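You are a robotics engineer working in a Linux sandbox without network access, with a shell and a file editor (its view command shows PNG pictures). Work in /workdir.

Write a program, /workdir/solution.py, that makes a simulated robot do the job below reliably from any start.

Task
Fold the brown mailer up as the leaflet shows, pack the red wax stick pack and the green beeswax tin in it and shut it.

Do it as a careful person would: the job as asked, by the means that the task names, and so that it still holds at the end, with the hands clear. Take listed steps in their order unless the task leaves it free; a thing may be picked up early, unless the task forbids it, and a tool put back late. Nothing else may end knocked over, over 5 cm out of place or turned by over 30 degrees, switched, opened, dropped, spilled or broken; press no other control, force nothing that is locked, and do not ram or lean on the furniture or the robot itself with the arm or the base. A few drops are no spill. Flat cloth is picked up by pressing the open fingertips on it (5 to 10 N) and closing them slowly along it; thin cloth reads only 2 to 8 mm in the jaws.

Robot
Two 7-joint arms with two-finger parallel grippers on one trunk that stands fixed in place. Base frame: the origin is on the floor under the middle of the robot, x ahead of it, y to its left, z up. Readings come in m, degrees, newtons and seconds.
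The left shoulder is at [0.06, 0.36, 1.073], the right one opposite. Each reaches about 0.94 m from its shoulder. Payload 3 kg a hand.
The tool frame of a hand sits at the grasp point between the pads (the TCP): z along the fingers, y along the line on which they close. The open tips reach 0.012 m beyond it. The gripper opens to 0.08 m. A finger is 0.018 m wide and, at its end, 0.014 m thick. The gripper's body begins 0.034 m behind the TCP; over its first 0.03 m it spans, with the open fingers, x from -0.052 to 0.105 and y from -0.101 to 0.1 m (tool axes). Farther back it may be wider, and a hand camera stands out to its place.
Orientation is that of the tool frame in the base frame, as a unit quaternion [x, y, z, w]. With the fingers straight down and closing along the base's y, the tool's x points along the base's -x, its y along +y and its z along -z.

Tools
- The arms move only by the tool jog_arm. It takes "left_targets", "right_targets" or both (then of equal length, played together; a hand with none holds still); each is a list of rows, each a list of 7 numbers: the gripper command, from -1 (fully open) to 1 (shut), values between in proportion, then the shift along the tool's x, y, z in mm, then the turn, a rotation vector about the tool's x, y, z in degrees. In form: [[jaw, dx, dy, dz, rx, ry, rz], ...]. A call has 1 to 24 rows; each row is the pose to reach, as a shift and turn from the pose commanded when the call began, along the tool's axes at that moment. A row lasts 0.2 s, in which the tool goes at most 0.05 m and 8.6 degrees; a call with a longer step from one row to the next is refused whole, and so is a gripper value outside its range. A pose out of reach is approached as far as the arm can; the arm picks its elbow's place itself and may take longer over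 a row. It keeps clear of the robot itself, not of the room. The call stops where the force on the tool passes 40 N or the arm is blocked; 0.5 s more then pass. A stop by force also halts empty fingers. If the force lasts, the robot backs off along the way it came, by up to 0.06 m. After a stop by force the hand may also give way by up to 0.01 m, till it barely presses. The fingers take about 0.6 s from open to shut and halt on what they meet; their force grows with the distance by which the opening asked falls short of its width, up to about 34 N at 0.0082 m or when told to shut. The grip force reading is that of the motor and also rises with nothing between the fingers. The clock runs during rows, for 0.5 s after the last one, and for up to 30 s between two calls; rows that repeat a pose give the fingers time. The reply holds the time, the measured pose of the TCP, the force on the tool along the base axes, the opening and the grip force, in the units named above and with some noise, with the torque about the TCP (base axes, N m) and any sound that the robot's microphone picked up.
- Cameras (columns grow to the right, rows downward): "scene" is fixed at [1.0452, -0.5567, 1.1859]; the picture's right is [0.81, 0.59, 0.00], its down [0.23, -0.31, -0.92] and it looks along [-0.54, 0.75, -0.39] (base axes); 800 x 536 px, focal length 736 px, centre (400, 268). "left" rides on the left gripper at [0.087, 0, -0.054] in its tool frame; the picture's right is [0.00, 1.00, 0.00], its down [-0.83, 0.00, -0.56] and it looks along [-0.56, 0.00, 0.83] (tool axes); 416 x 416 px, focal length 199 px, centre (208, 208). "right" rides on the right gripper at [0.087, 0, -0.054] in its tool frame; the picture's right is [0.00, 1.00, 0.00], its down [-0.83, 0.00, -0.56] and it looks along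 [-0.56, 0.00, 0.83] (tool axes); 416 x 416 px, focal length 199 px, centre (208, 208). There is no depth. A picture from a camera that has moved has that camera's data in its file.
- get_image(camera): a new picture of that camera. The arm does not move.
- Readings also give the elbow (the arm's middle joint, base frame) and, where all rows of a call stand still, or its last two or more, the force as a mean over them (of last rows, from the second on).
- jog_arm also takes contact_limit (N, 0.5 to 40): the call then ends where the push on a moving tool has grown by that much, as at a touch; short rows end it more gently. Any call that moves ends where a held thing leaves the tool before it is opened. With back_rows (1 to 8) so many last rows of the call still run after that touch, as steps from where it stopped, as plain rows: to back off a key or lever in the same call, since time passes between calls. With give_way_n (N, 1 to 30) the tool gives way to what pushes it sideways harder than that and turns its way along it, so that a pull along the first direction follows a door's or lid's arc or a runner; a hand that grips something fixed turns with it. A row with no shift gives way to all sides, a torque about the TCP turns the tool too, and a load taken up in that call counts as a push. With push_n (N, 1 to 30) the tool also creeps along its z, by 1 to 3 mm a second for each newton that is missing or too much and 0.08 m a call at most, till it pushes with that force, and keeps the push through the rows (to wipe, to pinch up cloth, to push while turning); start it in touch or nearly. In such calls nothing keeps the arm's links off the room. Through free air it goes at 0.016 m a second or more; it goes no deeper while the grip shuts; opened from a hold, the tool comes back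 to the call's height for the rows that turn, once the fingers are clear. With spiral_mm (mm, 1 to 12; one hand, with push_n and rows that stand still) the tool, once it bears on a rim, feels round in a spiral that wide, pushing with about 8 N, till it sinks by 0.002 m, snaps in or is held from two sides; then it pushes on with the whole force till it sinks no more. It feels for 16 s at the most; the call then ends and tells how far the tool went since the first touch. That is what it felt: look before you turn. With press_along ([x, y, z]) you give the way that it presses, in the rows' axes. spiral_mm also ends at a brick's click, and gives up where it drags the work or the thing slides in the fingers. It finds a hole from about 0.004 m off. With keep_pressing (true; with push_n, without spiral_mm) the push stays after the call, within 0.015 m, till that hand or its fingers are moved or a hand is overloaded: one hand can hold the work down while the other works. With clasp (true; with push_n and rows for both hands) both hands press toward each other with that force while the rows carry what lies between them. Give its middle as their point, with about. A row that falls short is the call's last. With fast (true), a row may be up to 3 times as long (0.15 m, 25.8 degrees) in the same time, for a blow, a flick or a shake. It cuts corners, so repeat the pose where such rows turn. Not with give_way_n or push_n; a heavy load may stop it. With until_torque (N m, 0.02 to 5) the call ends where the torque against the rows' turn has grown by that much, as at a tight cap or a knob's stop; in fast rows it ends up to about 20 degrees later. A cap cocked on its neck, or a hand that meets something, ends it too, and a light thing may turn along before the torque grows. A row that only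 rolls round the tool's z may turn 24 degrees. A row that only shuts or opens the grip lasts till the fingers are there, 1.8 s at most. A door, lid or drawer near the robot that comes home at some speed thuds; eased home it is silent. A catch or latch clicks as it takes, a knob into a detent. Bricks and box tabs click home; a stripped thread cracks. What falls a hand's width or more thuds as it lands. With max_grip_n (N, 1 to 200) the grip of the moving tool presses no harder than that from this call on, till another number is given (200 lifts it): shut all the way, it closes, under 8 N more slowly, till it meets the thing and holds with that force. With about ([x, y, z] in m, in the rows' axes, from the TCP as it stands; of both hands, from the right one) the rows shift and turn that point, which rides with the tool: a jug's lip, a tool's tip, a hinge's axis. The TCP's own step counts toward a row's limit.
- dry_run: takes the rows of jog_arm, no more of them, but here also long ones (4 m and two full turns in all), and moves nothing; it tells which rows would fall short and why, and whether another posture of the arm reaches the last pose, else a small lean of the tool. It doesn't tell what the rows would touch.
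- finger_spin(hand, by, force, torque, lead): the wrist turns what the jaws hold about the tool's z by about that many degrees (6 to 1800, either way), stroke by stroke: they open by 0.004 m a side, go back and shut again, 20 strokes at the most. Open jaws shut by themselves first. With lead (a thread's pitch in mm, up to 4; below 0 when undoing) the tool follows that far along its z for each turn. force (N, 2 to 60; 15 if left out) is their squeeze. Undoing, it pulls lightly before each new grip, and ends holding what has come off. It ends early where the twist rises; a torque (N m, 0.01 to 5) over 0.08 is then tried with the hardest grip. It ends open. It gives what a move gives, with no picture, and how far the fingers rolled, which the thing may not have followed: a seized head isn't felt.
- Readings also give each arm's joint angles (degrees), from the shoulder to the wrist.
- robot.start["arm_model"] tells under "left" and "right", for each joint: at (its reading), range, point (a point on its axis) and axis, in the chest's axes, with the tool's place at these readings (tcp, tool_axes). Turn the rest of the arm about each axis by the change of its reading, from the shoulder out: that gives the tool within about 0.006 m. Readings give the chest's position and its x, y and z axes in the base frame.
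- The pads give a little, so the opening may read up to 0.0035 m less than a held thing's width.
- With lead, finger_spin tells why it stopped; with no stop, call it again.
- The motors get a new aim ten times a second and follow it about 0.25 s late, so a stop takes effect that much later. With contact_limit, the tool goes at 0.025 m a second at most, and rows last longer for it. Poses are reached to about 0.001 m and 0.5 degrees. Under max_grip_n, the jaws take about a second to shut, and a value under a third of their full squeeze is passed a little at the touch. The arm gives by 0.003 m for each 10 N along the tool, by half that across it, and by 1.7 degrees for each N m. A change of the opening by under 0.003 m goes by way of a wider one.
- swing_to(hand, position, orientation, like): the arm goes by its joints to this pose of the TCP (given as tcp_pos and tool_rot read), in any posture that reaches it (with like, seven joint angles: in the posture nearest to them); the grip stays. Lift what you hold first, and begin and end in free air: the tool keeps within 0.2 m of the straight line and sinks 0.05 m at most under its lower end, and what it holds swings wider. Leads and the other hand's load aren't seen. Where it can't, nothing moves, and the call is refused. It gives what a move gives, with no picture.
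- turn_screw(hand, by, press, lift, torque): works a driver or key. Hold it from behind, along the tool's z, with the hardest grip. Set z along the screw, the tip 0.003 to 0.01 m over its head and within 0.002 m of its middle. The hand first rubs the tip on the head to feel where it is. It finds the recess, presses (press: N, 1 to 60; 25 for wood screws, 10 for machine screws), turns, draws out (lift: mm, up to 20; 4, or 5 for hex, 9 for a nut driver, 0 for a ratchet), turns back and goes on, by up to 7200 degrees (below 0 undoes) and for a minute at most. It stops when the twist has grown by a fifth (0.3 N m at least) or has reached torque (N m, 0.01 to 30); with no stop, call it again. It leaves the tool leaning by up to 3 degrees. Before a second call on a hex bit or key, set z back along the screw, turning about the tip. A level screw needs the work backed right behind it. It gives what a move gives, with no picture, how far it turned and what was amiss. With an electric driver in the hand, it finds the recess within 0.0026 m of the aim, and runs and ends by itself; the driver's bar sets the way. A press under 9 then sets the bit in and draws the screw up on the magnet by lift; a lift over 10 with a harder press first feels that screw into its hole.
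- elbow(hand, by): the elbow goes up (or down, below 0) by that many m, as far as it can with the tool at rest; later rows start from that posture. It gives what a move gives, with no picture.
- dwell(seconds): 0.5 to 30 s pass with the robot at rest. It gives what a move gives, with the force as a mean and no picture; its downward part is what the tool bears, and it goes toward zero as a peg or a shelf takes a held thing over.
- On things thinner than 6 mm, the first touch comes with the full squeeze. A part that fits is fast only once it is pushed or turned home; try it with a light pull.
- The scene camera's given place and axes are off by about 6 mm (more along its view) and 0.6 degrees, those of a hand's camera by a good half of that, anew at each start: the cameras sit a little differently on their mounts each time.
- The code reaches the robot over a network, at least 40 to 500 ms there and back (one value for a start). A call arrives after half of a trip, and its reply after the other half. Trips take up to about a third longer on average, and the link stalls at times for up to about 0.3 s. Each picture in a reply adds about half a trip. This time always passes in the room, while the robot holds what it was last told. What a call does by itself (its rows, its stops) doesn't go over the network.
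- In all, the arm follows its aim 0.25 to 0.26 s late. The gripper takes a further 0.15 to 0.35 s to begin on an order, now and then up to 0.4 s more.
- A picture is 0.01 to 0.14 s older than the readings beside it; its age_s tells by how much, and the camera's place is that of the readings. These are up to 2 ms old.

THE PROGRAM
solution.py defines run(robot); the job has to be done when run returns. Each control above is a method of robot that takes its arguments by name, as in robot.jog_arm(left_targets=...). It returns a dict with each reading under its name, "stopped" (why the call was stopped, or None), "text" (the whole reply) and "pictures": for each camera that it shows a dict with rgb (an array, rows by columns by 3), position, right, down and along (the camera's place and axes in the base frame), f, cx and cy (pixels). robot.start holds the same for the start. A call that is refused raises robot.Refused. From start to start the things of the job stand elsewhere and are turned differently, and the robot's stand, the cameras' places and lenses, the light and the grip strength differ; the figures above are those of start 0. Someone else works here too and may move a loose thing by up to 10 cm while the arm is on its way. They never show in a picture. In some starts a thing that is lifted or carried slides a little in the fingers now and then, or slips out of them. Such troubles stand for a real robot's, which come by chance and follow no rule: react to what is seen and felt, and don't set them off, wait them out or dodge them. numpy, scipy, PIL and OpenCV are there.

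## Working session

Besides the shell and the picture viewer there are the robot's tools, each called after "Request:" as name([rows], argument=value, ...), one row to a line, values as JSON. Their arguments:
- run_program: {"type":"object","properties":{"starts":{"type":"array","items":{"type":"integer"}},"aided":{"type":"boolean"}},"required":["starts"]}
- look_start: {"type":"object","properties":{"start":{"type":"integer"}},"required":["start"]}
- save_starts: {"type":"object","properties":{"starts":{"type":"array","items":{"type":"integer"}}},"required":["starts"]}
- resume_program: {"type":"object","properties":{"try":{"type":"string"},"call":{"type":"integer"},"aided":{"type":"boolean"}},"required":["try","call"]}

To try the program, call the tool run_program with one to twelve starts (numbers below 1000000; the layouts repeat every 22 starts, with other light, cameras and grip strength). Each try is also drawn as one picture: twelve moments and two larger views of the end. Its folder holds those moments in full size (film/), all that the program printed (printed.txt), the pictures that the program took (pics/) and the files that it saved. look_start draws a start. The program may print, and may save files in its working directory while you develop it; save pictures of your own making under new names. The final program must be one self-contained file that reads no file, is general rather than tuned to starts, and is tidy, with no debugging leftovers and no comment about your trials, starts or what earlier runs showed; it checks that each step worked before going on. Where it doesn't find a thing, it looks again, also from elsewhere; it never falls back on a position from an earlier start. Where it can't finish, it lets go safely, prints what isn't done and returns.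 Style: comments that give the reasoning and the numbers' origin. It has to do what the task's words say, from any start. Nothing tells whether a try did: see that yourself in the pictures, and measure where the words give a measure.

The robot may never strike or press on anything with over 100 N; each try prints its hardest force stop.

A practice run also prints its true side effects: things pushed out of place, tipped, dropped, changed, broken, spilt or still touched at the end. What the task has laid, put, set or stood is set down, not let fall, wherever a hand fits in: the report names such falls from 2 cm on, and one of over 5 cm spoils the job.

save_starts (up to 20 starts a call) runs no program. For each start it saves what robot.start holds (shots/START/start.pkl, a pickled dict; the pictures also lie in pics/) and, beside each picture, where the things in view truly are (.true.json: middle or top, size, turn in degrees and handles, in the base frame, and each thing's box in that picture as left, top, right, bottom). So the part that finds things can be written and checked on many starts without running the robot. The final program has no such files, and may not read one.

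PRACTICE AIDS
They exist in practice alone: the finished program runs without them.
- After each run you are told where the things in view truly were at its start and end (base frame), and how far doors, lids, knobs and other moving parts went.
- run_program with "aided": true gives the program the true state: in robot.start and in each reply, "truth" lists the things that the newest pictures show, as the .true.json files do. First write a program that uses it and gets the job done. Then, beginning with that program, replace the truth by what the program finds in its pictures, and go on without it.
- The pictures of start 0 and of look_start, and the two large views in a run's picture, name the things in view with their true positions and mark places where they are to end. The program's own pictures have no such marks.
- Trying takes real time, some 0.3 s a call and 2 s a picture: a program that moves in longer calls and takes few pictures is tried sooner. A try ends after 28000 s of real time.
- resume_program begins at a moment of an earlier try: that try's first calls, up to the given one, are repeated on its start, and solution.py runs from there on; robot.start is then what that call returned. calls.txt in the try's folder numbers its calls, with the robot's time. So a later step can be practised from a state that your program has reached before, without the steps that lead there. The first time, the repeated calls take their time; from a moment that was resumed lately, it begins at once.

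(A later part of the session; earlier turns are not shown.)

Request:
run_program(starts=[1,5,6,8,9,12,16,18,19,3], aided=true)

```text
start 1: the program ran to its end; ended at 1017 s after 588 calls; force stops 0; side effects: none; picture: runs/078_start1/film.png
truly, at the start (base frame, m): brown mailer middle [0.573, -0.139, 0.741], turned -96.0 degrees; red wax stick pack middle [0.559, 0.112, 0.748], turned 13.0 degrees; brown mailer inside top [0.577, -0.139, 0.743], turned -96.0 degrees; green beeswax tin middle [0.748, 0.023, 0.749], turned -171.0 degrees; brown mailer left inner wall middle [0.592, 0.046, 0.741], turned to -0.0 degrees (shut 90.0, open 0.0); brown mailer left wall top middle [0.589, 0.013, 0.741], turned to -0.0 degrees (shut 90.0, open 0.0); brown mailer right back ear middle [0.642, -0.254, 0.741], turned to 0.0 degrees (shut 90.0, open 0.0); brown mailer left front ear middle [0.504, -0.024, 0.741], turned to -0.0 degrees (shut 90.0, open 0.0); brown mailer left outer wall middle [0.585, -0.02, 0.741], turned to -0.0 degrees (shut 90.0, open 0.0); brown mailer right outer wall middle [0.561, -0.257, 0.741], turned to -0.0 degrees (shut 90.0, open 0.0); brown mailer right wall top middle [0.558, -0.291, 0.741], turned to -0.0 degrees (shut 90.0, open 0.0); brown mailer right inner wall middle [0.554, -0.324, 0.741], turned to -0.0 degrees (shut 90.0, open 0.0); brown mailer right lid wing middle [0.725, -0.254, 0.741], turned to 0.0 degrees (shut 90.0, open 0.0); brown mailer back wall middle [0.655, -0.147, 0.741], turned to -0.0 degrees (shut 90.0, open 0.0); brown mailer right front ear middle [0.482, -0.238, 0.741], turned to -0.0 degrees (shut 90.0, open 0.0); brown mailer left back ear middle [0.664, -0.04, 0.741], turned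 to 0.0 degrees (shut 90.0, open 0.0)
truly, at the end (base frame, m): brown mailer middle [0.597, -0.057, 0.741], turned -85.0 degrees; brown mailer right wall top middle [0.604, -0.142, 0.803], turned to 83.4 degrees (shut 90.0, open 0.0); brown mailer right outer wall middle [0.604, -0.146, 0.772], turned to 89.6 degrees (shut 90.0, open 0.0); brown mailer right inner wall middle [0.604, -0.139, 0.774], turned to 95.8 degrees (shut 90.0, open 0.0); brown mailer front wall middle [0.545, -0.062, 0.772], turned to 89.2 degrees (shut 90.0, open 0.0); brown mailer lid middle [0.597, -0.057, 0.8], turned to 91.4 degrees (shut 90.0, open 0.0); brown mailer left wall top middle [0.589, 0.027, 0.802], turned to 92.2 degrees (shut 90.0, open 0.0); brown mailer left outer wall middle [0.589, 0.031, 0.772], turned to 89.6 degrees (shut 90.0, open 0.0); brown mailer left inner wall middle [0.589, 0.024, 0.773], turned to 87.1 degrees (shut 90.0, open 0.0)
truly, parts that move: brown mailer left inner wall turns from 90 (shut) to 0 (open) degrees: -0 at the start, -0 to 137.3 on the way, 87.1 at the end; brown mailer left wall top turns from 90 (shut) to 0 (open) degrees: -0 at the start, -0.9 to 94.1 on the way, 92.2 at the end; brown mailer right back ear turns from 90 (shut) to 0 (open) degrees: 0 at the start, -27.8 to 155.7 on the way, 89.4 at the end; brown mailer left front ear turns from 90 (shut) to 0 (open) degrees: -0 at the start, -26 to 161.9 on the way, 89.4 at the end; brown mailer left outer wall turns from 90 (shut) to 0 (open) degrees: -0 at the start, -0.1 to 90.5 on the way, 89.6 at the end; brown mailer right outer wall turns from 90 (shut) to 0 (open) degrees: -0 at the start, -0.1 to 90.5 on the way, 89.6 at the end; brown mailer right wall top turns from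 90 (shut) to 0 (open) degrees: -0 at the start, -0.9 to 86.4 on the way, 83.4 at the end; brown mailer right inner wall turns from 90 (shut) to 0 (open) degrees: -0 at the start, -0 to 138.1 on the way, 95.8 at the end
Trouble: a hand is held back

start 5: the program ran to its end; ended at 1209 s after 579 calls; force stops 1, the hardest at 40 N; side effects: none; picture: runs/078_start5/film.png
truly, at the start (base frame, m): brown mailer middle [0.593, -0.1, 0.741], turned -48.0 degrees; red wax stick pack middle [0.613, 0.194, 0.748], turned -80.0 degrees; brown mailer inside top [0.596, -0.098, 0.743], turned -48.0 degrees; green beeswax tin middle [0.374, 0.062, 0.749], turned 128.0 degrees; mailer leaflet middle [0.81, 0.198, 0.887], turned -42.0 degrees; brown mailer left lid wing middle [0.647, 0.082, 0.741], turned to 0.0 degrees (shut 90.0, open 0.0); brown mailer left back ear middle [0.581, 0.034, 0.741], turned to 0.0 degrees (shut 90.0, open 0.0); brown mailer left inner wall middle [0.468, 0.038, 0.741], turned to -0.0 degrees (shut 90.0, open 0.0); brown mailer left wall top middle [0.49, 0.013, 0.741], turned to -0.0 degrees (shut 90.0, open 0.0); brown mailer front wall middle [0.532, -0.155, 0.741], turned to 0.0 degrees (shut 90.0, open 0.0); brown mailer right front ear middle [0.605, -0.234, 0.741], turned to -0.0 degrees (shut 90.0, open 0.0); brown mailer left outer wall middle [0.513, -0.012, 0.741], turned to -0.0 degrees (shut 90.0, open 0.0); brown mailer lid middle [0.713, 0.009, 0.741], turned to -0.0 degrees (shut 90.0, open 0.0); brown mailer left front ear middle [0.461, -0.074, 0.741], turned to -0.0 degrees (shut 90.0, open 0.0); brown mailer back wall middle [0.654, -0.045, 0.741], turned to -0.0 degrees (shut 90.0, open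 0.0); brown mailer tuck flap middle [0.77, 0.06, 0.741], turned to -0.0 degrees (shut 90.0, open 0.0)
truly, at the end (base frame, m): brown mailer middle [0.56, -0.077, 0.741], turned -80.0 degrees; brown mailer right wall top middle [0.575, -0.16, 0.803], turned to 86.3 degrees (shut 90.0, open 0.0); brown mailer right outer wall middle [0.576, -0.164, 0.772], turned to 89.6 degrees (shut 90.0, open 0.0); brown mailer right inner wall middle [0.574, -0.157, 0.773], turned to 93.0 degrees (shut 90.0, open 0.0); brown mailer front wall middle [0.509, -0.086, 0.772], turned to 89.2 degrees (shut 90.0, open 0.0); brown mailer lid middle [0.56, -0.077, 0.8], turned to 91.4 degrees (shut 90.0, open 0.0); brown mailer back wall middle [0.61, -0.068, 0.772], turned to 91.2 degrees (shut 90.0, open 0.0); brown mailer left wall top middle [0.545, 0.007, 0.803], turned to 90.4 degrees (shut 90.0, open 0.0); brown mailer left outer wall middle [0.544, 0.011, 0.772], turned to 89.5 degrees (shut 90.0, open 0.0); brown mailer left inner wall middle [0.545, 0.003, 0.773], turned to 88.9 degrees (shut 90.0, open 0.0)
truly, parts that move: brown mailer left lid wing turns from 90 (shut) to 0 (open) degrees: 0 at the start, 0 to 172 on the way, 101 at the end; brown mailer left back ear turns from 90 (shut) to 0 (open) degrees: 0 at the start, -43.9 to 156.4 on the way, 89.4 at the end; brown mailer left inner wall turns from 90 (shut) to 0 (open) degrees: -0 at the start, -0 to 137.1 on the way, 88.9 at the end; brown mailer left wall top turns from 90 (shut) to 0 (open) degrees: -0 at the start, -0.9 to 94.1 on the way, 90.4 at the end; brown mailer front wall turns from 90 (shut) to 0 (open) degrees: 0 at the start, 0 to 148.4 on the way, 89.2 at the end; brown mailer right front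 ear turns from 90 (shut) to 0 (open) degrees: -0 at the start, -27.8 to 159.8 on the way, 89.4 at the end; brown mailer left outer wall turns from 90 (shut) to 0 (open) degrees: -0 at the start, -0.1 to 90.5 on the way, 89.5 at the end; brown mailer lid turns from 90 (shut) to 0 (open) degrees: -0 at the start, -2.5 to 91.5 on the way, 91.4 at the end
Trouble: the mailer is out of reach

start 6: the program ran to its end; ended at 1085 s after 645 calls; force stops 0; side effects: none; picture: runs/078_start6/film.png
truly, at the start (base frame, m): brown mailer middle [0.555, -0.023, 0.741], turned -59.0 degrees; red wax stick pack middle [0.342, 0.098, 0.748], turned -3.0 degrees; brown mailer inside top [0.558, -0.021, 0.743], turned -59.0 degrees; green beeswax tin middle [0.581, 0.214, 0.749], turned -33.0 degrees; brown mailer left inner wall middle [0.46, 0.137, 0.741], turned to -0.0 degrees (shut 90.0, open 0.0); brown mailer left wall top middle [0.477, 0.109, 0.741], turned to -0.0 degrees (shut 90.0, open 0.0); brown mailer left back ear middle [0.569, 0.111, 0.741], turned to 0.0 degrees (shut 90.0, open 0.0); mailer leaflet middle [0.764, 0.24, 0.887], turned -40.0 degrees; brown mailer right front ear middle [0.541, -0.156, 0.741], turned to -0.0 degrees (shut 90.0, open 0.0); brown mailer left outer wall middle [0.494, 0.08, 0.741], turned to -0.0 degrees (shut 90.0, open 0.0); brown mailer left lid wing middle [0.644, 0.146, 0.741], turned to 0.0 degrees (shut 90.0, open 0.0); brown mailer front wall middle [0.485, -0.065, 0.741], turned to 0.0 degrees (shut 90.0, open 0.0); brown mailer right outer wall middle [0.616, -0.125, 0.741], turned to -0.0 degrees (shut 90.0, open 0.0); brown mailer right wall top middle [0.633, -0.154, 0.741], turned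 to -0.0 degrees (shut 90.0, open 0.0); brown mailer right inner wall middle [0.65, -0.182, 0.741], turned to -0.0 degrees (shut 90.0, open 0.0); brown mailer left front ear middle [0.431, 0.028, 0.741], turned to -0.0 degrees (shut 90.0, open 0.0)
truly, at the end (base frame, m): brown mailer middle [0.574, -0.046, 0.741], turned -70.0 degrees; brown mailer right wall top middle [0.603, -0.126, 0.803], turned to 83.6 degrees (shut 90.0, open 0.0); brown mailer right outer wall middle [0.604, -0.129, 0.772], turned to 89.6 degrees (shut 90.0, open 0.0); brown mailer right inner wall middle [0.602, -0.122, 0.774], turned to 95.6 degrees (shut 90.0, open 0.0); brown mailer front wall middle [0.526, -0.063, 0.772], turned to 89.5 degrees (shut 90.0, open 0.0); brown mailer left wall top middle [0.546, 0.035, 0.802], turned to 92.3 degrees (shut 90.0, open 0.0); brown mailer lid middle [0.575, -0.045, 0.8], turned to 91.7 degrees (shut 90.0, open 0.0); mailer leaflet middle [0.764, 0.24, 0.887], turned -40.0 degrees; brown mailer left outer wall middle [0.545, 0.038, 0.772], turned to 89.6 degrees (shut 90.0, open 0.0); brown mailer left inner wall middle [0.547, 0.031, 0.773], turned to 87.0 degrees (shut 90.0, open 0.0)
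truly, parts that move: brown mailer left inner wall turns from 90 (shut) to 0 (open) degrees: -0 at the start, -0 to 138.1 on the way, 87 at the end; brown mailer left wall top turns from 90 (shut) to 0 (open) degrees: -0 at the start, -1 to 94 on the way, 92.3 at the end; brown mailer left back ear turns from 90 (shut) to 0 (open) degrees: 0 at the start, -33.7 to 156.4 on the way, 89.4 at the end; brown mailer right front ear turns from 90 (shut) to 0 (open) degrees: -0 at the start, -36.6 to 160.9 on the way, 89.4 at the end; brown mailer left outer wall turns from 90 (shut) to 0 (open) degrees: -0 at the start, -0.1 to 90.5 on the way, 89.6 at the end; brown mailer left lid wing turns from 90 (shut) to 0 (open) degrees: 0 at the start, 0 to 171.8 on the way, 100.2 at the end; brown mailer front wall turns from 90 (shut) to 0 (open) degrees: 0 at the start, 0 to 150.7 on the way, 89.5 at the end; brown mailer right outer wall turns from 90 (shut) to 0 (open) degrees: -0 at the start, -0.5 to 90.5 on the way, 89.6 at the end
Trouble: the mailer is out of reach
Trouble: stopped (right hand): the held thing left the tool; the commanded pose is now the measured one

start 8: the program ran to its end; ended at 1109 s after 586 calls; force stops 1, the hardest at 40 N; side effects: none; picture: runs/078_start8/film.png
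truly, at the start (base frame, m): brown mailer middle [0.617, -0.09, 0.741], turned -39.0 degrees; red wax stick pack middle [0.55, 0.174, 0.748], turned 171.0 degrees; brown mailer inside top [0.62, -0.087, 0.743], turned -39.0 degrees; green beeswax tin middle [0.438, 0.13, 0.749], turned 3.0 degrees; brown mailer front wall middle [0.565, -0.153, 0.741], turned to 0.0 degrees (shut 90.0, open 0.0); brown mailer right front ear middle [0.649, -0.221, 0.741], turned to -0.0 degrees (shut 90.0, open 0.0); mailer leaflet middle [0.885, 0.195, 0.887], turned -41.0 degrees; brown mailer left lid wing middle [0.644, 0.098, 0.741], turned to 0.0 degrees (shut 90.0, open 0.0); brown mailer left front ear middle [0.483, -0.084, 0.741], turned to -0.0 degrees (shut 90.0, open 0.0); brown mailer right outer wall middle [0.709, -0.166, 0.741], turned to -0.0 degrees (shut 90.0, open 0.0); brown mailer right wall top middle [0.735, -0.187, 0.741], turned to -0.0 degrees (shut 90.0, open 0.0); brown mailer right inner wall middle [0.761, -0.208, 0.741], turned to -0.0 degrees (shut 90.0, open 0.0); brown mailer tuck flap middle [0.769, 0.094, 0.741], turned to -0.0 degrees (shut 90.0, open 0.0); brown mailer left back ear middle [0.585, 0.04, 0.741], turned to 0.0 degrees (shut 90.0, open 0.0); brown mailer left outer wall middle [0.525, -0.015, 0.741], turned to -0.0 degrees (shut 90.0, open 0.0); brown mailer right back ear middle [0.752, -0.096, 0.741], turned to 0.0 degrees (shut 90.0, open 0.0)
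truly, at the end (base frame, m): brown mailer middle [0.558, -0.015, 0.741], turned -85.0 degrees; brown mailer right wall top middle [0.565, -0.1, 0.803], turned to 84.9 degrees (shut 90.0, open 0.0); brown mailer left wall top middle [0.551, 0.07, 0.802], turned to 93.3 degrees (shut 90.0, open 0.0); brown mailer right outer wall middle [0.565, -0.103, 0.772], turned to 89.6 degrees (shut 90.0, open 0.0); brown mailer right inner wall middle [0.565, -0.096, 0.773], turned to 94.4 degrees (shut 90.0, open 0.0); brown mailer left front ear middle [0.522, 0.067, 0.771], turned to 89.4 degrees (shut 90.0, open 0.0); brown mailer left outer wall middle [0.551, 0.073, 0.772], turned to 89.6 degrees (shut 90.0, open 0.0); brown mailer front wall middle [0.507, -0.019, 0.772], turned to 89.7 degrees (shut 90.0, open 0.0); brown mailer tuck flap middle [0.51, -0.019, 0.771], turned to 87.7 degrees (shut 90.0, open 0.0); brown mailer lid middle [0.559, -0.015, 0.8], turned to 91.9 degrees (shut 90.0, open 0.0)
truly, parts that move: brown mailer front wall turns from 90 (shut) to 0 (open) degrees: 0 at the start, 0 to 151.4 on the way, 89.7 at the end; brown mailer right front ear turns from 90 (shut) to 0 (open) degrees: -0 at the start, -39.4 to 157.2 on the way, 89.4 at the end; brown mailer left lid wing turns from 90 (shut) to 0 (open) degrees: 0 at the start, 0 to 171.5 on the way, 100.8 at the end; brown mailer left front ear turns from 90 (shut) to 0 (open) degrees: -0 at the start, -39.4 to 163 on the way, 89.4 at the end; brown mailer right outer wall turns from 90 (shut) to 0 (open) degrees: -0 at the start, -0.1 to 90.5 on the way, 89.6 at the end; brown mailer right wall top turns from 90 (shut) to 0 (open) degrees: -0 at the start, -0.9 to 87.5 on the way, 84.9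 at the end; brown mailer right inner wall turns from 90 (shut) to 0 (open) degrees: -0 at the start, -0 to 137.6 on the way, 94.4 at the end; brown mailer tuck flap turns from 90 (shut) to 0 (open) degrees: -0 at the start, -0 to 115.4 on the way, 87.7 at the end
Trouble: the beeswax tin is not where it was

start 9: the program ran to its end; ended at 1452 s after 828 calls; force stops 0; side effects: none; picture: runs/078_start9/film.png
truly, at the start (base frame, m): brown mailer middle [0.627, -0.113, 0.741], turned -40.0 degrees; red wax stick pack middle [0.672, 0.199, 0.748], turned -142.0 degrees; brown mailer inside top [0.629, -0.11, 0.743], turned -40.0 degrees; green beeswax tin middle [0.492, 0.111, 0.749], turned 91.0 degrees; brown mailer right front ear middle [0.657, -0.244, 0.741], turned to -0.0 degrees (shut 90.0, open 0.0); brown mailer front wall middle [0.574, -0.176, 0.741], turned to -0.0 degrees (shut 90.0, open 0.0); brown mailer right outer wall middle [0.718, -0.19, 0.741], turned to -0.0 degrees (shut 90.0, open 0.0); brown mailer right wall top middle [0.744, -0.212, 0.741], turned to -0.0 degrees (shut 90.0, open 0.0); brown mailer right inner wall middle [0.769, -0.233, 0.741], turned to -0.0 degrees (shut 90.0, open 0.0); brown mailer right back ear middle [0.761, -0.121, 0.741], turned to 0.0 degrees (shut 90.0, open 0.0); brown mailer left front ear middle [0.492, -0.106, 0.741], turned to -0.0 degrees (shut 90.0, open 0.0); brown mailer back wall middle [0.679, -0.05, 0.741], turned to -0.0 degrees (shut 90.0, open 0.0); brown mailer left outer wall middle [0.535, -0.037, 0.741], turned to -0.0 degrees (shut 90.0, open 0.0); brown mailer left wall top middle [0.509, -0.015, 0.741], turned to -0.0 degrees (shut 90.0, open 0.0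); brown mailer right lid wing middle [0.807, -0.053, 0.741], turned to 0.0 degrees (shut 90.0, open 0.0); brown mailer left back ear middle [0.596, 0.017, 0.741], turned to 0.0 degrees (shut 90.0, open 0.0)
truly, at the end (base frame, m): brown mailer middle [0.615, -0.064, 0.741], turned -69.0 degrees; red wax stick pack middle [0.645, 0.253, 0.748], turned -172.0 degrees; brown mailer inside top [0.619, -0.062, 0.743], turned -69.0 degrees; green beeswax tin middle [0.55, 0.244, 0.749], turned 91.0 degrees; brown mailer left lid wing middle [0.646, 0.054, 0.851], turned to 0.2 degrees (shut 90.0, open 0.0); brown mailer left front ear middle [0.557, 0.005, 0.772], turned to 90.0 degrees (shut 90.0, open 0.0); brown mailer lid middle [0.681, -0.039, 0.851], turned to 0.2 degrees (shut 90.0, open 0.0); brown mailer right lid wing middle [0.715, -0.132, 0.851], turned to 0.1 degrees (shut 90.0, open 0.0); brown mailer tuck flap middle [0.692, -0.035, 0.927], turned to 0.7 degrees (shut 90.0, open 0.0); brown mailer left back ear middle [0.617, 0.029, 0.774], turned to 87.4 degrees (shut 90.0, open 0.0); brown mailer left inner wall middle [0.561, 0.081, 0.776], turned to 88.9 degrees (shut 90.0, open 0.0); brown mailer front wall middle [0.566, -0.082, 0.772], turned to 86.5 degrees (shut 90.0, open 0.0); brown mailer right inner wall middle [0.681, -0.238, 0.742], turned to 0.7 degrees (shut 90.0, open 0.0); brown mailer left outer wall middle [0.574, 0.048, 0.744], turned to 3.7 degrees (shut 90.0, open 0.0); brown mailer right wall top middle [0.669, -0.207, 0.742], turned to -0.7 degrees (shut 90.0, open 0.0); brown mailer left wall top middle [0.562, 0.079, 0.746], turned to -0.6 degrees (shut 90.0, open 0.0)
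truly, parts that move: brown mailer right front ear turns from 90 (shut) to 0 (open) degrees: -0 at the start, -27.9 to 162.8 on the way, 90.7 at the end; brown mailer front wall turns from 90 (shut) to 0 (open) degrees: -0 at the start, -0 to 148.7 on the way, 86.5 at the end; brown mailer right outer wall turns from 90 (shut) to 0 (open) degrees: -0 at the start, -0.1 to 2.5 on the way, 0.1 at the end; brown mailer right wall top turns from 90 (shut) to 0 (open) degrees: -0 at the start, -1 to 0.9 on the way, -0.7 at the end; brown mailer right inner wall turns from 90 (shut) to 0 (open) degrees: -0 at the start, -0 to 1.3 on the way, 0.7 at the end; brown mailer right back ear turns from 90 (shut) to 0 (open) degrees: 0 at the start, -31.9 to 161.2 on the way, 89.9 at the end; brown mailer left front ear turns from 90 (shut) to 0 (open) degrees: -0 at the start, -27.9 to 160.3 on the way, 90 at the end; brown mailer back wall turns from 90 (shut) to 0 (open) degrees: -0 at the start, -0.1 to 149.3 on the way, 80.5 at the end
Trouble: the mailer is not where it was
Trouble: the wax stick pack is not where it was
Trouble: the mailer is not where it was
Trouble: the mailer is out of reach
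Stopped: the left side wall would not fold. Not done: the left side wall, the right side wall, the right wing, the left wing, the lid, the wax stick pack, the beeswax tin

start 12: the program ran to its end; ended at 312 s after 156 calls; force stops 0; side effects: none; picture: runs/078_start12/film.png
truly, at the start (base frame, m): brown mailer middle [0.603, -0.088, 0.741], turned -35.0 degrees; red wax stick pack middle [0.49, 0.168, 0.748], turned 160.0 degrees; brown mailer inside top [0.605, -0.085, 0.743], turned -35.0 degrees; green beeswax tin middle [0.326, 0.015, 0.749], turned 10.0 degrees; brown mailer right front ear middle [0.644, -0.216, 0.741], turned to -0.0 degrees (shut 90.0, open 0.0); brown mailer front wall middle [0.556, -0.155, 0.741], turned to 0.0 degrees (shut 90.0, open 0.0); brown mailer right outer wall middle [0.7, -0.157, 0.741], turned to -0.0 degrees (shut 90.0, open 0.0); brown mailer right wall top middle [0.728, -0.177, 0.741], turned to -0.0 degrees (shut 90.0, open 0.0); brown mailer right inner wall middle [0.755, -0.196, 0.741], turned to -0.0 degrees (shut 90.0, open 0.0); brown mailer left lid wing middle [0.616, 0.102, 0.741], turned to 0.0 degrees (shut 90.0, open 0.0); brown mailer left front ear middle [0.469, -0.091, 0.741], turned to -0.0 degrees (shut 90.0, open 0.0); brown mailer left back ear middle [0.562, 0.04, 0.741], turned to 0.0 degrees (shut 90.0, open 0.0); brown mailer left inner wall middle [0.452, 0.02, 0.741], turned to -0.0 degrees (shut 90.0, open 0.0); brown mailer right back ear middle [0.737, -0.085, 0.741], turned to 0.0 degrees (shut 90.0, open 0.0); brown mailer left wall top middle [0.478, 0.001, 0.741], turned to -0.0 degrees (shut 90.0, open 0.0); brown mailer back wall middle [0.651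, -0.021, 0.741], turned to -0.0 degrees (shut 90.0, open 0.0)
truly, at the end (base frame, m): brown mailer middle [0.485, -0.016, 0.742], turned -50.0 degrees; red wax stick pack middle [0.57, 0.246, 0.748], turned 160.0 degrees; brown mailer inside top [0.489, -0.013, 0.743], turned -50.0 degrees; green beeswax tin middle [0.326, 0.015, 0.749], turned 10.0 degrees; brown mailer tuck flap middle [0.576, 0.059, 0.917], turned to 1.5 degrees (shut 90.0, open 0.0); brown mailer left lid wing middle [0.492, 0.119, 0.845], turned to 0.4 degrees (shut 90.0, open 0.0); brown mailer lid middle [0.556, 0.043, 0.845], turned to 1.2 degrees (shut 90.0, open 0.0); brown mailer right lid wing middle [0.619, -0.034, 0.845], turned to 0.2 degrees (shut 90.0, open 0.0); brown mailer right front ear middle [0.506, -0.138, 0.769], turned to 0.0 degrees (shut 90.0, open 0.0); brown mailer left back ear middle [0.465, 0.107, 0.769], turned to 0.3 degrees (shut 90.0, open 0.0); brown mailer right wall top middle [0.583, -0.133, 0.742], turned to -0.5 degrees (shut 90.0, open 0.0); brown mailer right inner wall middle [0.604, -0.159, 0.742], turned to 0.5 degrees (shut 90.0, open 0.0); brown mailer right back ear middle [0.602, -0.059, 0.769], turned to 0.2 degrees (shut 90.0, open 0.0); brown mailer right outer wall middle [0.561, -0.107, 0.742], turned to -0.0 degrees (shut 90.0, open 0.0); brown mailer front wall middle [0.438, -0.056, 0.77], turned to 69.1 degrees (shut 90.0, open 0.0); brown mailer back wall middle [0.534, 0.024, 0.77], turned to 68.4 degrees (shut 90.0, open 0.0)
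truly, parts that move: brown mailer right front ear turns from 90 (shut) to 0 (open) degrees: -0 at the start, -0 to -0 on the way, 0 at the end; brown mailer front wall turns from 90 (shut) to 0 (open) degrees: 0 at the start, 0 to 131.2 on the way, 69.1 at the end; brown mailer right outer wall turns from 90 (shut) to 0 (open) degrees: -0 at the start, -0.2 to 0.1 on the way, -0 at the end; brown mailer right wall top turns from 90 (shut) to 0 (open) degrees: -0 at the start, -0.5 to -0 on the way, -0.5 at the end; brown mailer right inner wall turns from 90 (shut) to 0 (open) degrees: -0 at the start, -0 to 0.6 on the way, 0.5 at the end; brown mailer left lid wing turns from 90 (shut) to 0 (open) degrees: 0 at the start, 0 to 0.4 on the way, 0.4 at the end; brown mailer left front ear turns from 90 (shut) to 0 (open) degrees: -0 at the start, -0 to -0 on the way, 0 at the end; brown mailer left back ear turns from 90 (shut) to 0 (open) degrees: 0 at the start, 0 to 0.3 on the way, 0.3 at the end
Trouble: the mailer is not where it was
Stopped: the mailer is nowhere to be seen. Not done: the back wall, the front wall, the right back ear, the right front ear, the left back ear, the left front ear, the front and back wall, the left side wall, the right side wall, the right wing, the left wing, the lid, the wax stick pack, the beeswax tin

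start 16: the program ran to its end; ended at 1030 s after 569 calls; force stops 1, the hardest at 40 N; side effects: none; picture: runs/078_start16/film.png
truly, at the start (base frame, m): brown mailer middle [0.532, -0.045, 0.741], turned -43.0 degrees; red wax stick pack middle [0.471, 0.191, 0.748], turned 27.0 degrees; brown mailer inside top [0.534, -0.042, 0.743], turned -43.0 degrees; green beeswax tin middle [0.334, 0.148, 0.749], turned -48.0 degrees; brown mailer right front ear middle [0.556, -0.177, 0.741], turned to -0.0 degrees (shut 90.0, open 0.0); brown mailer front wall middle [0.476, -0.105, 0.741], turned to 0.0 degrees (shut 90.0, open 0.0); brown mailer right outer wall middle [0.619, -0.126, 0.741], turned to -0.0 degrees (shut 90.0, open 0.0); brown mailer right wall top middle [0.644, -0.149, 0.741], turned to -0.0 degrees (shut 90.0, open 0.0); brown mailer right inner wall middle [0.668, -0.171, 0.741], turned to -0.0 degrees (shut 90.0, open 0.0); brown mailer left lid wing middle [0.569, 0.142, 0.741], turned to 0.0 degrees (shut 90.0, open 0.0); brown mailer left back ear middle [0.507, 0.087, 0.741], turned to 0.0 degrees (shut 90.0, open 0.0); brown mailer right back ear middle [0.665, -0.059, 0.741], turned to 0.0 degrees (shut 90.0, open 0.0); mailer leaflet middle [0.778, 0.236, 0.887], turned -47.0 degrees; brown mailer left inner wall middle [0.395, 0.081, 0.741], turned to -0.0 degrees (shut 90.0, open 0.0); brown mailer left front ear middle [0.398, -0.032, 0.741], turned to -0.0 degrees (shut 90.0, open 0.0); brown mailer back wall middle [0.587, 0.015, 0.741], turned to -0.0 degrees (shut 90.0, open 0.0)
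truly, at the end (base frame, m): brown mailer middle [0.56, -0.075, 0.741], turned -86.0 degrees; brown mailer right wall top middle [0.567, -0.16, 0.803], turned to 87.3 degrees (shut 90.0, open 0.0); brown mailer right outer wall middle [0.567, -0.163, 0.772], turned to 89.5 degrees (shut 90.0, open 0.0); brown mailer right lid wing middle [0.567, -0.147, 0.778], turned to 100.6 degrees (shut 90.0, open 0.0); brown mailer front wall middle [0.508, -0.079, 0.772], turned to 89.3 degrees (shut 90.0, open 0.0); brown mailer lid middle [0.56, -0.075, 0.8], turned to 91.5 degrees (shut 90.0, open 0.0); mailer leaflet middle [0.78, 0.237, 0.887], turned -48.0 degrees; brown mailer back wall middle [0.611, -0.071, 0.772], turned to 91.2 degrees (shut 90.0, open 0.0); brown mailer left wall top middle [0.554, 0.01, 0.802], turned to 92.7 degrees (shut 90.0, open 0.0); brown mailer left outer wall middle [0.553, 0.014, 0.772], turned to 89.6 degrees (shut 90.0, open 0.0); brown mailer left inner wall middle [0.554, 0.007, 0.773], turned to 86.6 degrees (shut 90.0, open 0.0)
truly, parts that move: brown mailer right front ear turns from 90 (shut) to 0 (open) degrees: -0 at the start, -28.2 to 160.8 on the way, 89.4 at the end; brown mailer front wall turns from 90 (shut) to 0 (open) degrees: 0 at the start, 0 to 148.7 on the way, 89.3 at the end; brown mailer right outer wall turns from 90 (shut) to 0 (open) degrees: -0 at the start, -0.6 to 90.5 on the way, 89.5 at the end; brown mailer right wall top turns from 90 (shut) to 0 (open) degrees: -0 at the start, -0.9 to 91.2 on the way, 87.3 at the end; brown mailer right inner wall turns from 90 (shut) to 0 (open) degrees: -0 at the start, -0 to 138 on the way, 92 at the end; brown mailer left lid wing turns from 90 (shut) to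 0 (open) degrees: 0 at the start, 0 to 172 on the way, 99.5 at the end; brown mailer left back ear turns from 90 (shut) to 0 (open) degrees: 0 at the start, -31.4 to 156.6 on the way, 89.4 at the end; brown mailer right back ear turns from 90 (shut) to 0 (open) degrees: 0 at the start, -31.4 to 158.4 on the way, 89.4 at the end

start 18: the program ran to its end; ended at 1023 s after 571 calls; force stops 0; side effects: none; picture: runs/078_start18/film.png
truly, at the start (base frame, m): brown mailer middle [0.667, -0.106, 0.741], turned -8.0 degrees; red wax stick pack middle [0.629, 0.25, 0.748], turned 172.0 degrees; brown mailer inside top [0.667, -0.102, 0.743], turned -8.0 degrees; green beeswax tin middle [0.475, 0.108, 0.749], turned -131.0 degrees; mailer leaflet middle [0.849, 0.242, 0.887], turned -46.0 degrees; brown mailer tuck flap middle [0.699, 0.131, 0.741], turned to -0.0 degrees (shut 90.0, open 0.0); brown mailer left lid wing middle [0.59, 0.069, 0.741], turned to 0.0 degrees (shut 90.0, open 0.0); brown mailer left front ear middle [0.549, -0.171, 0.741], turned to -0.0 degrees (shut 90.0, open 0.0); brown mailer lid middle [0.689, 0.055, 0.741], turned to -0.0 degrees (shut 90.0, open 0.0); brown mailer left wall top middle [0.515, -0.085, 0.741], turned to -0.0 degrees (shut 90.0, open 0.0); brown mailer left inner wall middle [0.483, -0.081, 0.741], turned to -0.0 degrees (shut 90.0, open 0.0); brown mailer left outer wall middle [0.549, -0.09, 0.741], turned to -0.0 degrees (shut 90.0, open 0.0); brown mailer front wall middle [0.656, -0.187, 0.741], turned to 0.0 degrees (shut 90.0, open 0.0); brown mailer left back ear middle [0.571, -0.011, 0.741], turned to 0.0 degrees (shut 90.0, open 0.0); brown mailer back wall middle [0.678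, -0.024, 0.741], turned to -0.0 degrees (shut 90.0, open 0.0); brown mailer right lid wing middle [0.787, 0.042, 0.741], turned to 0.0 degrees (shut 90.0, open 0.0)
truly, at the end (base frame, m): brown mailer middle [0.596, -0.011, 0.741], turned -75.0 degrees; brown mailer left wall top middle [0.574, 0.071, 0.802], turned to 90.9 degrees (shut 90.0, open 0.0); brown mailer right wall top middle [0.619, -0.094, 0.803], turned to 87.0 degrees (shut 90.0, open 0.0); brown mailer left front ear middle [0.545, 0.063, 0.771], turned to 89.4 degrees (shut 90.0, open 0.0); brown mailer left outer wall middle [0.573, 0.074, 0.772], turned to 89.5 degrees (shut 90.0, open 0.0); brown mailer left inner wall middle [0.575, 0.067, 0.773], turned to 88.4 degrees (shut 90.0, open 0.0); brown mailer right outer wall middle [0.62, -0.097, 0.772], turned to 89.6 degrees (shut 90.0, open 0.0); brown mailer left lid wing middle [0.578, 0.059, 0.778], turned to 100.7 degrees (shut 90.0, open 0.0); brown mailer right inner wall middle [0.618, -0.09, 0.773], turned to 92.3 degrees (shut 90.0, open 0.0); brown mailer front wall middle [0.546, -0.025, 0.772], turned to 89.2 degrees (shut 90.0, open 0.0); brown mailer tuck flap middle [0.549, -0.024, 0.771], turned to 88.1 degrees (shut 90.0, open 0.0); brown mailer lid middle [0.596, -0.011, 0.8], turned to 91.4 degrees (shut 90.0, open 0.0)
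truly, parts that move: brown mailer tuck flap turns from 90 (shut) to 0 (open) degrees: -0 at the start, -0 to 115.6 on the way, 88.1 at the end; brown mailer left lid wing turns from 90 (shut) to 0 (open) degrees: 0 at the start, 0 to 172 on the way, 100.7 at the end; brown mailer left front ear turns from 90 (shut) to 0 (open) degrees: -0 at the start, -29.4 to 163.3 on the way, 89.4 at the end; brown mailer lid turns from 90 (shut) to 0 (open) degrees: -0 at the start, -2.7 to 91.5 on the way, 91.4 at the end; brown mailer left wall top turns from 90 (shut) to 0 (open) degrees: -0 at the start, -0.9 to 94.1 on the way, 90.9 at the end; brown mailer left inner wall turns from 90 (shut) to 0 (open) degrees: -0 at the start, -0 to 137 on the way, 88.4 at the end; brown mailer left outer wall turns from 90 (shut) to 0 (open) degrees: -0 at the start, -0.1 to 90.5 on the way, 89.5 at the end; brown mailer front wall turns from 90 (shut) to 0 (open) degrees: 0 at the start, 0 to 149 on the way, 89.2 at the end
Trouble: stopped in row 10 (right hand): the held thing left the tool; the commanded pose is now the measured one

start 19: the program ran to its end; ended at 1057 s after 631 calls; force stops 0; side effects: none; picture: runs/078_start19/film.png
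truly, at the start (base frame, m): brown mailer middle [0.543, -0.065, 0.741], turned -58.0 degrees; red wax stick pack middle [0.535, 0.209, 0.748], turned -169.0 degrees; brown mailer inside top [0.547, -0.063, 0.743], turned -58.0 degrees; green beeswax tin middle [0.387, 0.039, 0.749], turned 51.0 degrees; brown mailer right front ear middle [0.531, -0.198, 0.741], turned to -0.0 degrees (shut 90.0, open 0.0); brown mailer right inner wall middle [0.64, -0.223, 0.741], turned to -0.0 degrees (shut 90.0, open 0.0); brown mailer right wall top middle [0.623, -0.195, 0.741], turned to -0.0 degrees (shut 90.0, open 0.0); brown mailer right outer wall middle [0.605, -0.166, 0.741], turned to -0.0 degrees (shut 90.0, open 0.0); brown mailer right back ear middle [0.668, -0.114, 0.741], turned to 0.0 degrees (shut 90.0, open 0.0); brown mailer front wall middle [0.474, -0.107, 0.741], turned to 0.0 degrees (shut 90.0, open 0.0); mailer leaflet middle [0.863, 0.161, 0.887], turned -45.0 degrees; brown mailer left lid wing middle [0.63, 0.105, 0.741], turned to 0.0 degrees (shut 90.0, open 0.0); brown mailer back wall middle [0.613, -0.022, 0.741], turned to -0.0 degrees (shut 90.0, open 0.0); brown mailer right lid wing middle [0.734, -0.064, 0.741], turned to 0.0 degrees (shut 90.0, open 0.0); brown mailer left back ear middle [0.556, 0.069, 0.741], turned to 0.0 degrees (shut 90.0, open 0.0); brown mailer left inner wall middle [0.446, 0.094, 0.741], turned to -0.0 degrees (shut 90.0, open 0.0)
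truly, at the end (base frame, m): brown mailer middle [0.575, -0.061, 0.741], turned -70.0 degrees; brown mailer right wall top middle [0.604, -0.141, 0.803], turned to 88.1 degrees (shut 90.0, open 0.0); brown mailer right outer wall middle [0.605, -0.144, 0.772], turned to 89.5 degrees (shut 90.0, open 0.0); brown mailer right inner wall middle [0.602, -0.137, 0.773], turned to 91.2 degrees (shut 90.0, open 0.0); brown mailer front wall middle [0.526, -0.079, 0.772], turned to 89.2 degrees (shut 90.0, open 0.0); brown mailer lid middle [0.575, -0.061, 0.8], turned to 91.4 degrees (shut 90.0, open 0.0); brown mailer left wall top middle [0.545, 0.019, 0.802], turned to 90.9 degrees (shut 90.0, open 0.0); brown mailer left outer wall middle [0.544, 0.022, 0.772], turned to 89.5 degrees (shut 90.0, open 0.0); brown mailer left inner wall middle [0.547, 0.016, 0.773], turned to 88.4 degrees (shut 90.0, open 0.0); brown mailer back wall middle [0.622, -0.043, 0.772], turned to 91.2 degrees (shut 90.0, open 0.0)
truly, parts that move: brown mailer right front ear turns from 90 (shut) to 0 (open) degrees: -0 at the start, -33 to 160 on the way, 89.4 at the end; brown mailer right inner wall turns from 90 (shut) to 0 (open) degrees: -0 at the start, -0 to 137.6 on the way, 91.2 at the end; brown mailer right wall top turns from 90 (shut) to 0 (open) degrees: -0 at the start, -0.9 to 90.4 on the way, 88.1 at the end; brown mailer right outer wall turns from 90 (shut) to 0 (open) degrees: -0 at the start, -0.1 to 90.5 on the way, 89.5 at the end; brown mailer right back ear turns from 90 (shut) to 0 (open) degrees: 0 at the start, -39.9 to 159.4 on the way, 89.4 at the end; brown mailer front wall turns from 90 (shut) to 0 (open) degrees: 0 at the start, 0 to 149.9 on the way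, 89.2 at the end; brown mailer left lid wing turns from 90 (shut) to 0 (open) degrees: 0 at the start, 0 to 172 on the way, 100.5 at the end; brown mailer back wall turns from 90 (shut) to 0 (open) degrees: -0 at the start, -0 to 151.3 on the way, 91.2 at the end
Trouble: the mailer is out of reach
Trouble: stopped (left hand): the held thing left the tool; the commanded pose is now the measured one

start 3: the program ran to its end; ended at 1072 s after 628 calls; force stops 0; side effects: none; picture: runs/078_start3/film.png
truly, at the start (base frame, m): brown mailer middle [0.553, 0.045, 0.741], turned -53.0 degrees; red wax stick pack middle [0.411, 0.261, 0.748], turned 68.0 degrees; brown mailer inside top [0.556, 0.048, 0.743], turned -53.0 degrees; green beeswax tin middle [0.356, 0.145, 0.749], turned 139.0 degrees; brown mailer right front ear middle [0.552, -0.089, 0.741], turned to -0.0 degrees (shut 90.0, open 0.0); brown mailer left lid wing middle [0.624, 0.222, 0.741], turned to 0.0 degrees (shut 90.0, open 0.0); brown mailer left back ear middle [0.554, 0.18, 0.741], turned to 0.0 degrees (shut 90.0, open 0.0); brown mailer front wall middle [0.487, -0.003, 0.741], turned to 0.0 degrees (shut 90.0, open 0.0); brown mailer left inner wall middle [0.442, 0.195, 0.741], turned to -0.0 degrees (shut 90.0, open 0.0); brown mailer right outer wall middle [0.624, -0.05, 0.741], turned to -0.0 degrees (shut 90.0, open 0.0); brown mailer right wall top middle [0.644, -0.078, 0.741], turned to -0.0 degrees (shut 90.0, open 0.0); brown mailer right inner wall middle [0.664, -0.104, 0.741], turned to -0.0 degrees (shut 90.0, open 0.0); brown mailer left wall top middle [0.462, 0.168, 0.741], turned to -0.0 degrees (shut 90.0, open 0.0); brown mailer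 left outer wall middle [0.482, 0.141, 0.741], turned to -0.0 degrees (shut 90.0, open 0.0); brown mailer right back ear middle [0.682, 0.007, 0.741], turned to 0.0 degrees (shut 90.0, open 0.0); brown mailer lid middle [0.683, 0.142, 0.741], turned to -0.0 degrees (shut 90.0, open 0.0)
truly, at the end (base frame, m): brown mailer middle [0.589, 0.063, 0.741], turned -75.0 degrees; brown mailer left wall top middle [0.567, 0.145, 0.803], turned to 87.6 degrees (shut 90.0, open 0.0); brown mailer left outer wall middle [0.566, 0.149, 0.772], turned to 89.5 degrees (shut 90.0, open 0.0); brown mailer left lid wing middle [0.572, 0.135, 0.778], turned to 99.4 degrees (shut 90.0, open 0.0); brown mailer lid middle [0.591, 0.064, 0.8], turned to 92.6 degrees (shut 90.0, open 0.0); brown mailer front wall middle [0.54, 0.05, 0.772], turned to 90.6 degrees (shut 90.0, open 0.0); brown mailer tuck flap middle [0.543, 0.05, 0.771], turned to 86.9 degrees (shut 90.0, open 0.0); brown mailer right wall top middle [0.612, -0.019, 0.802], turned to 90.6 degrees (shut 90.0, open 0.0)
truly, parts that move: brown mailer right front ear turns from 90 (shut) to 0 (open) degrees: -0 at the start, -30.2 to 158.8 on the way, 89.4 at the end; brown mailer left lid wing turns from 90 (shut) to 0 (open) degrees: 0 at the start, 0 to 170.5 on the way, 99.4 at the end; brown mailer left back ear turns from 90 (shut) to 0 (open) degrees: 0 at the start, -39.3 to 160.7 on the way, 89.4 at the end; brown mailer front wall turns from 90 (shut) to 0 (open) degrees: 0 at the start, 0 to 149.2 on the way, 90.6 at the end; brown mailer left inner wall turns from 90 (shut) to 0 (open) degrees: -0 at the start, -0 to 137.3 on the way, 91.7 at the end; brown mailer right outer wall turns from 90 (shut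) to 0 (open) degrees: -0 at the start, -0.1 to 90.5 on the way, 89.5 at the end; brown mailer right wall top turns from 90 (shut) to 0 (open) degrees: -0 at the start, -1 to 94.5 on the way, 90.6 at the end; brown mailer right inner wall turns from 90 (shut) to 0 (open) degrees: -0 at the start, -0 to 136.3 on the way, 88.7 at the end
Trouble: stopped (left hand): the held thing left the tool; the commanded pose is now the measured one
```

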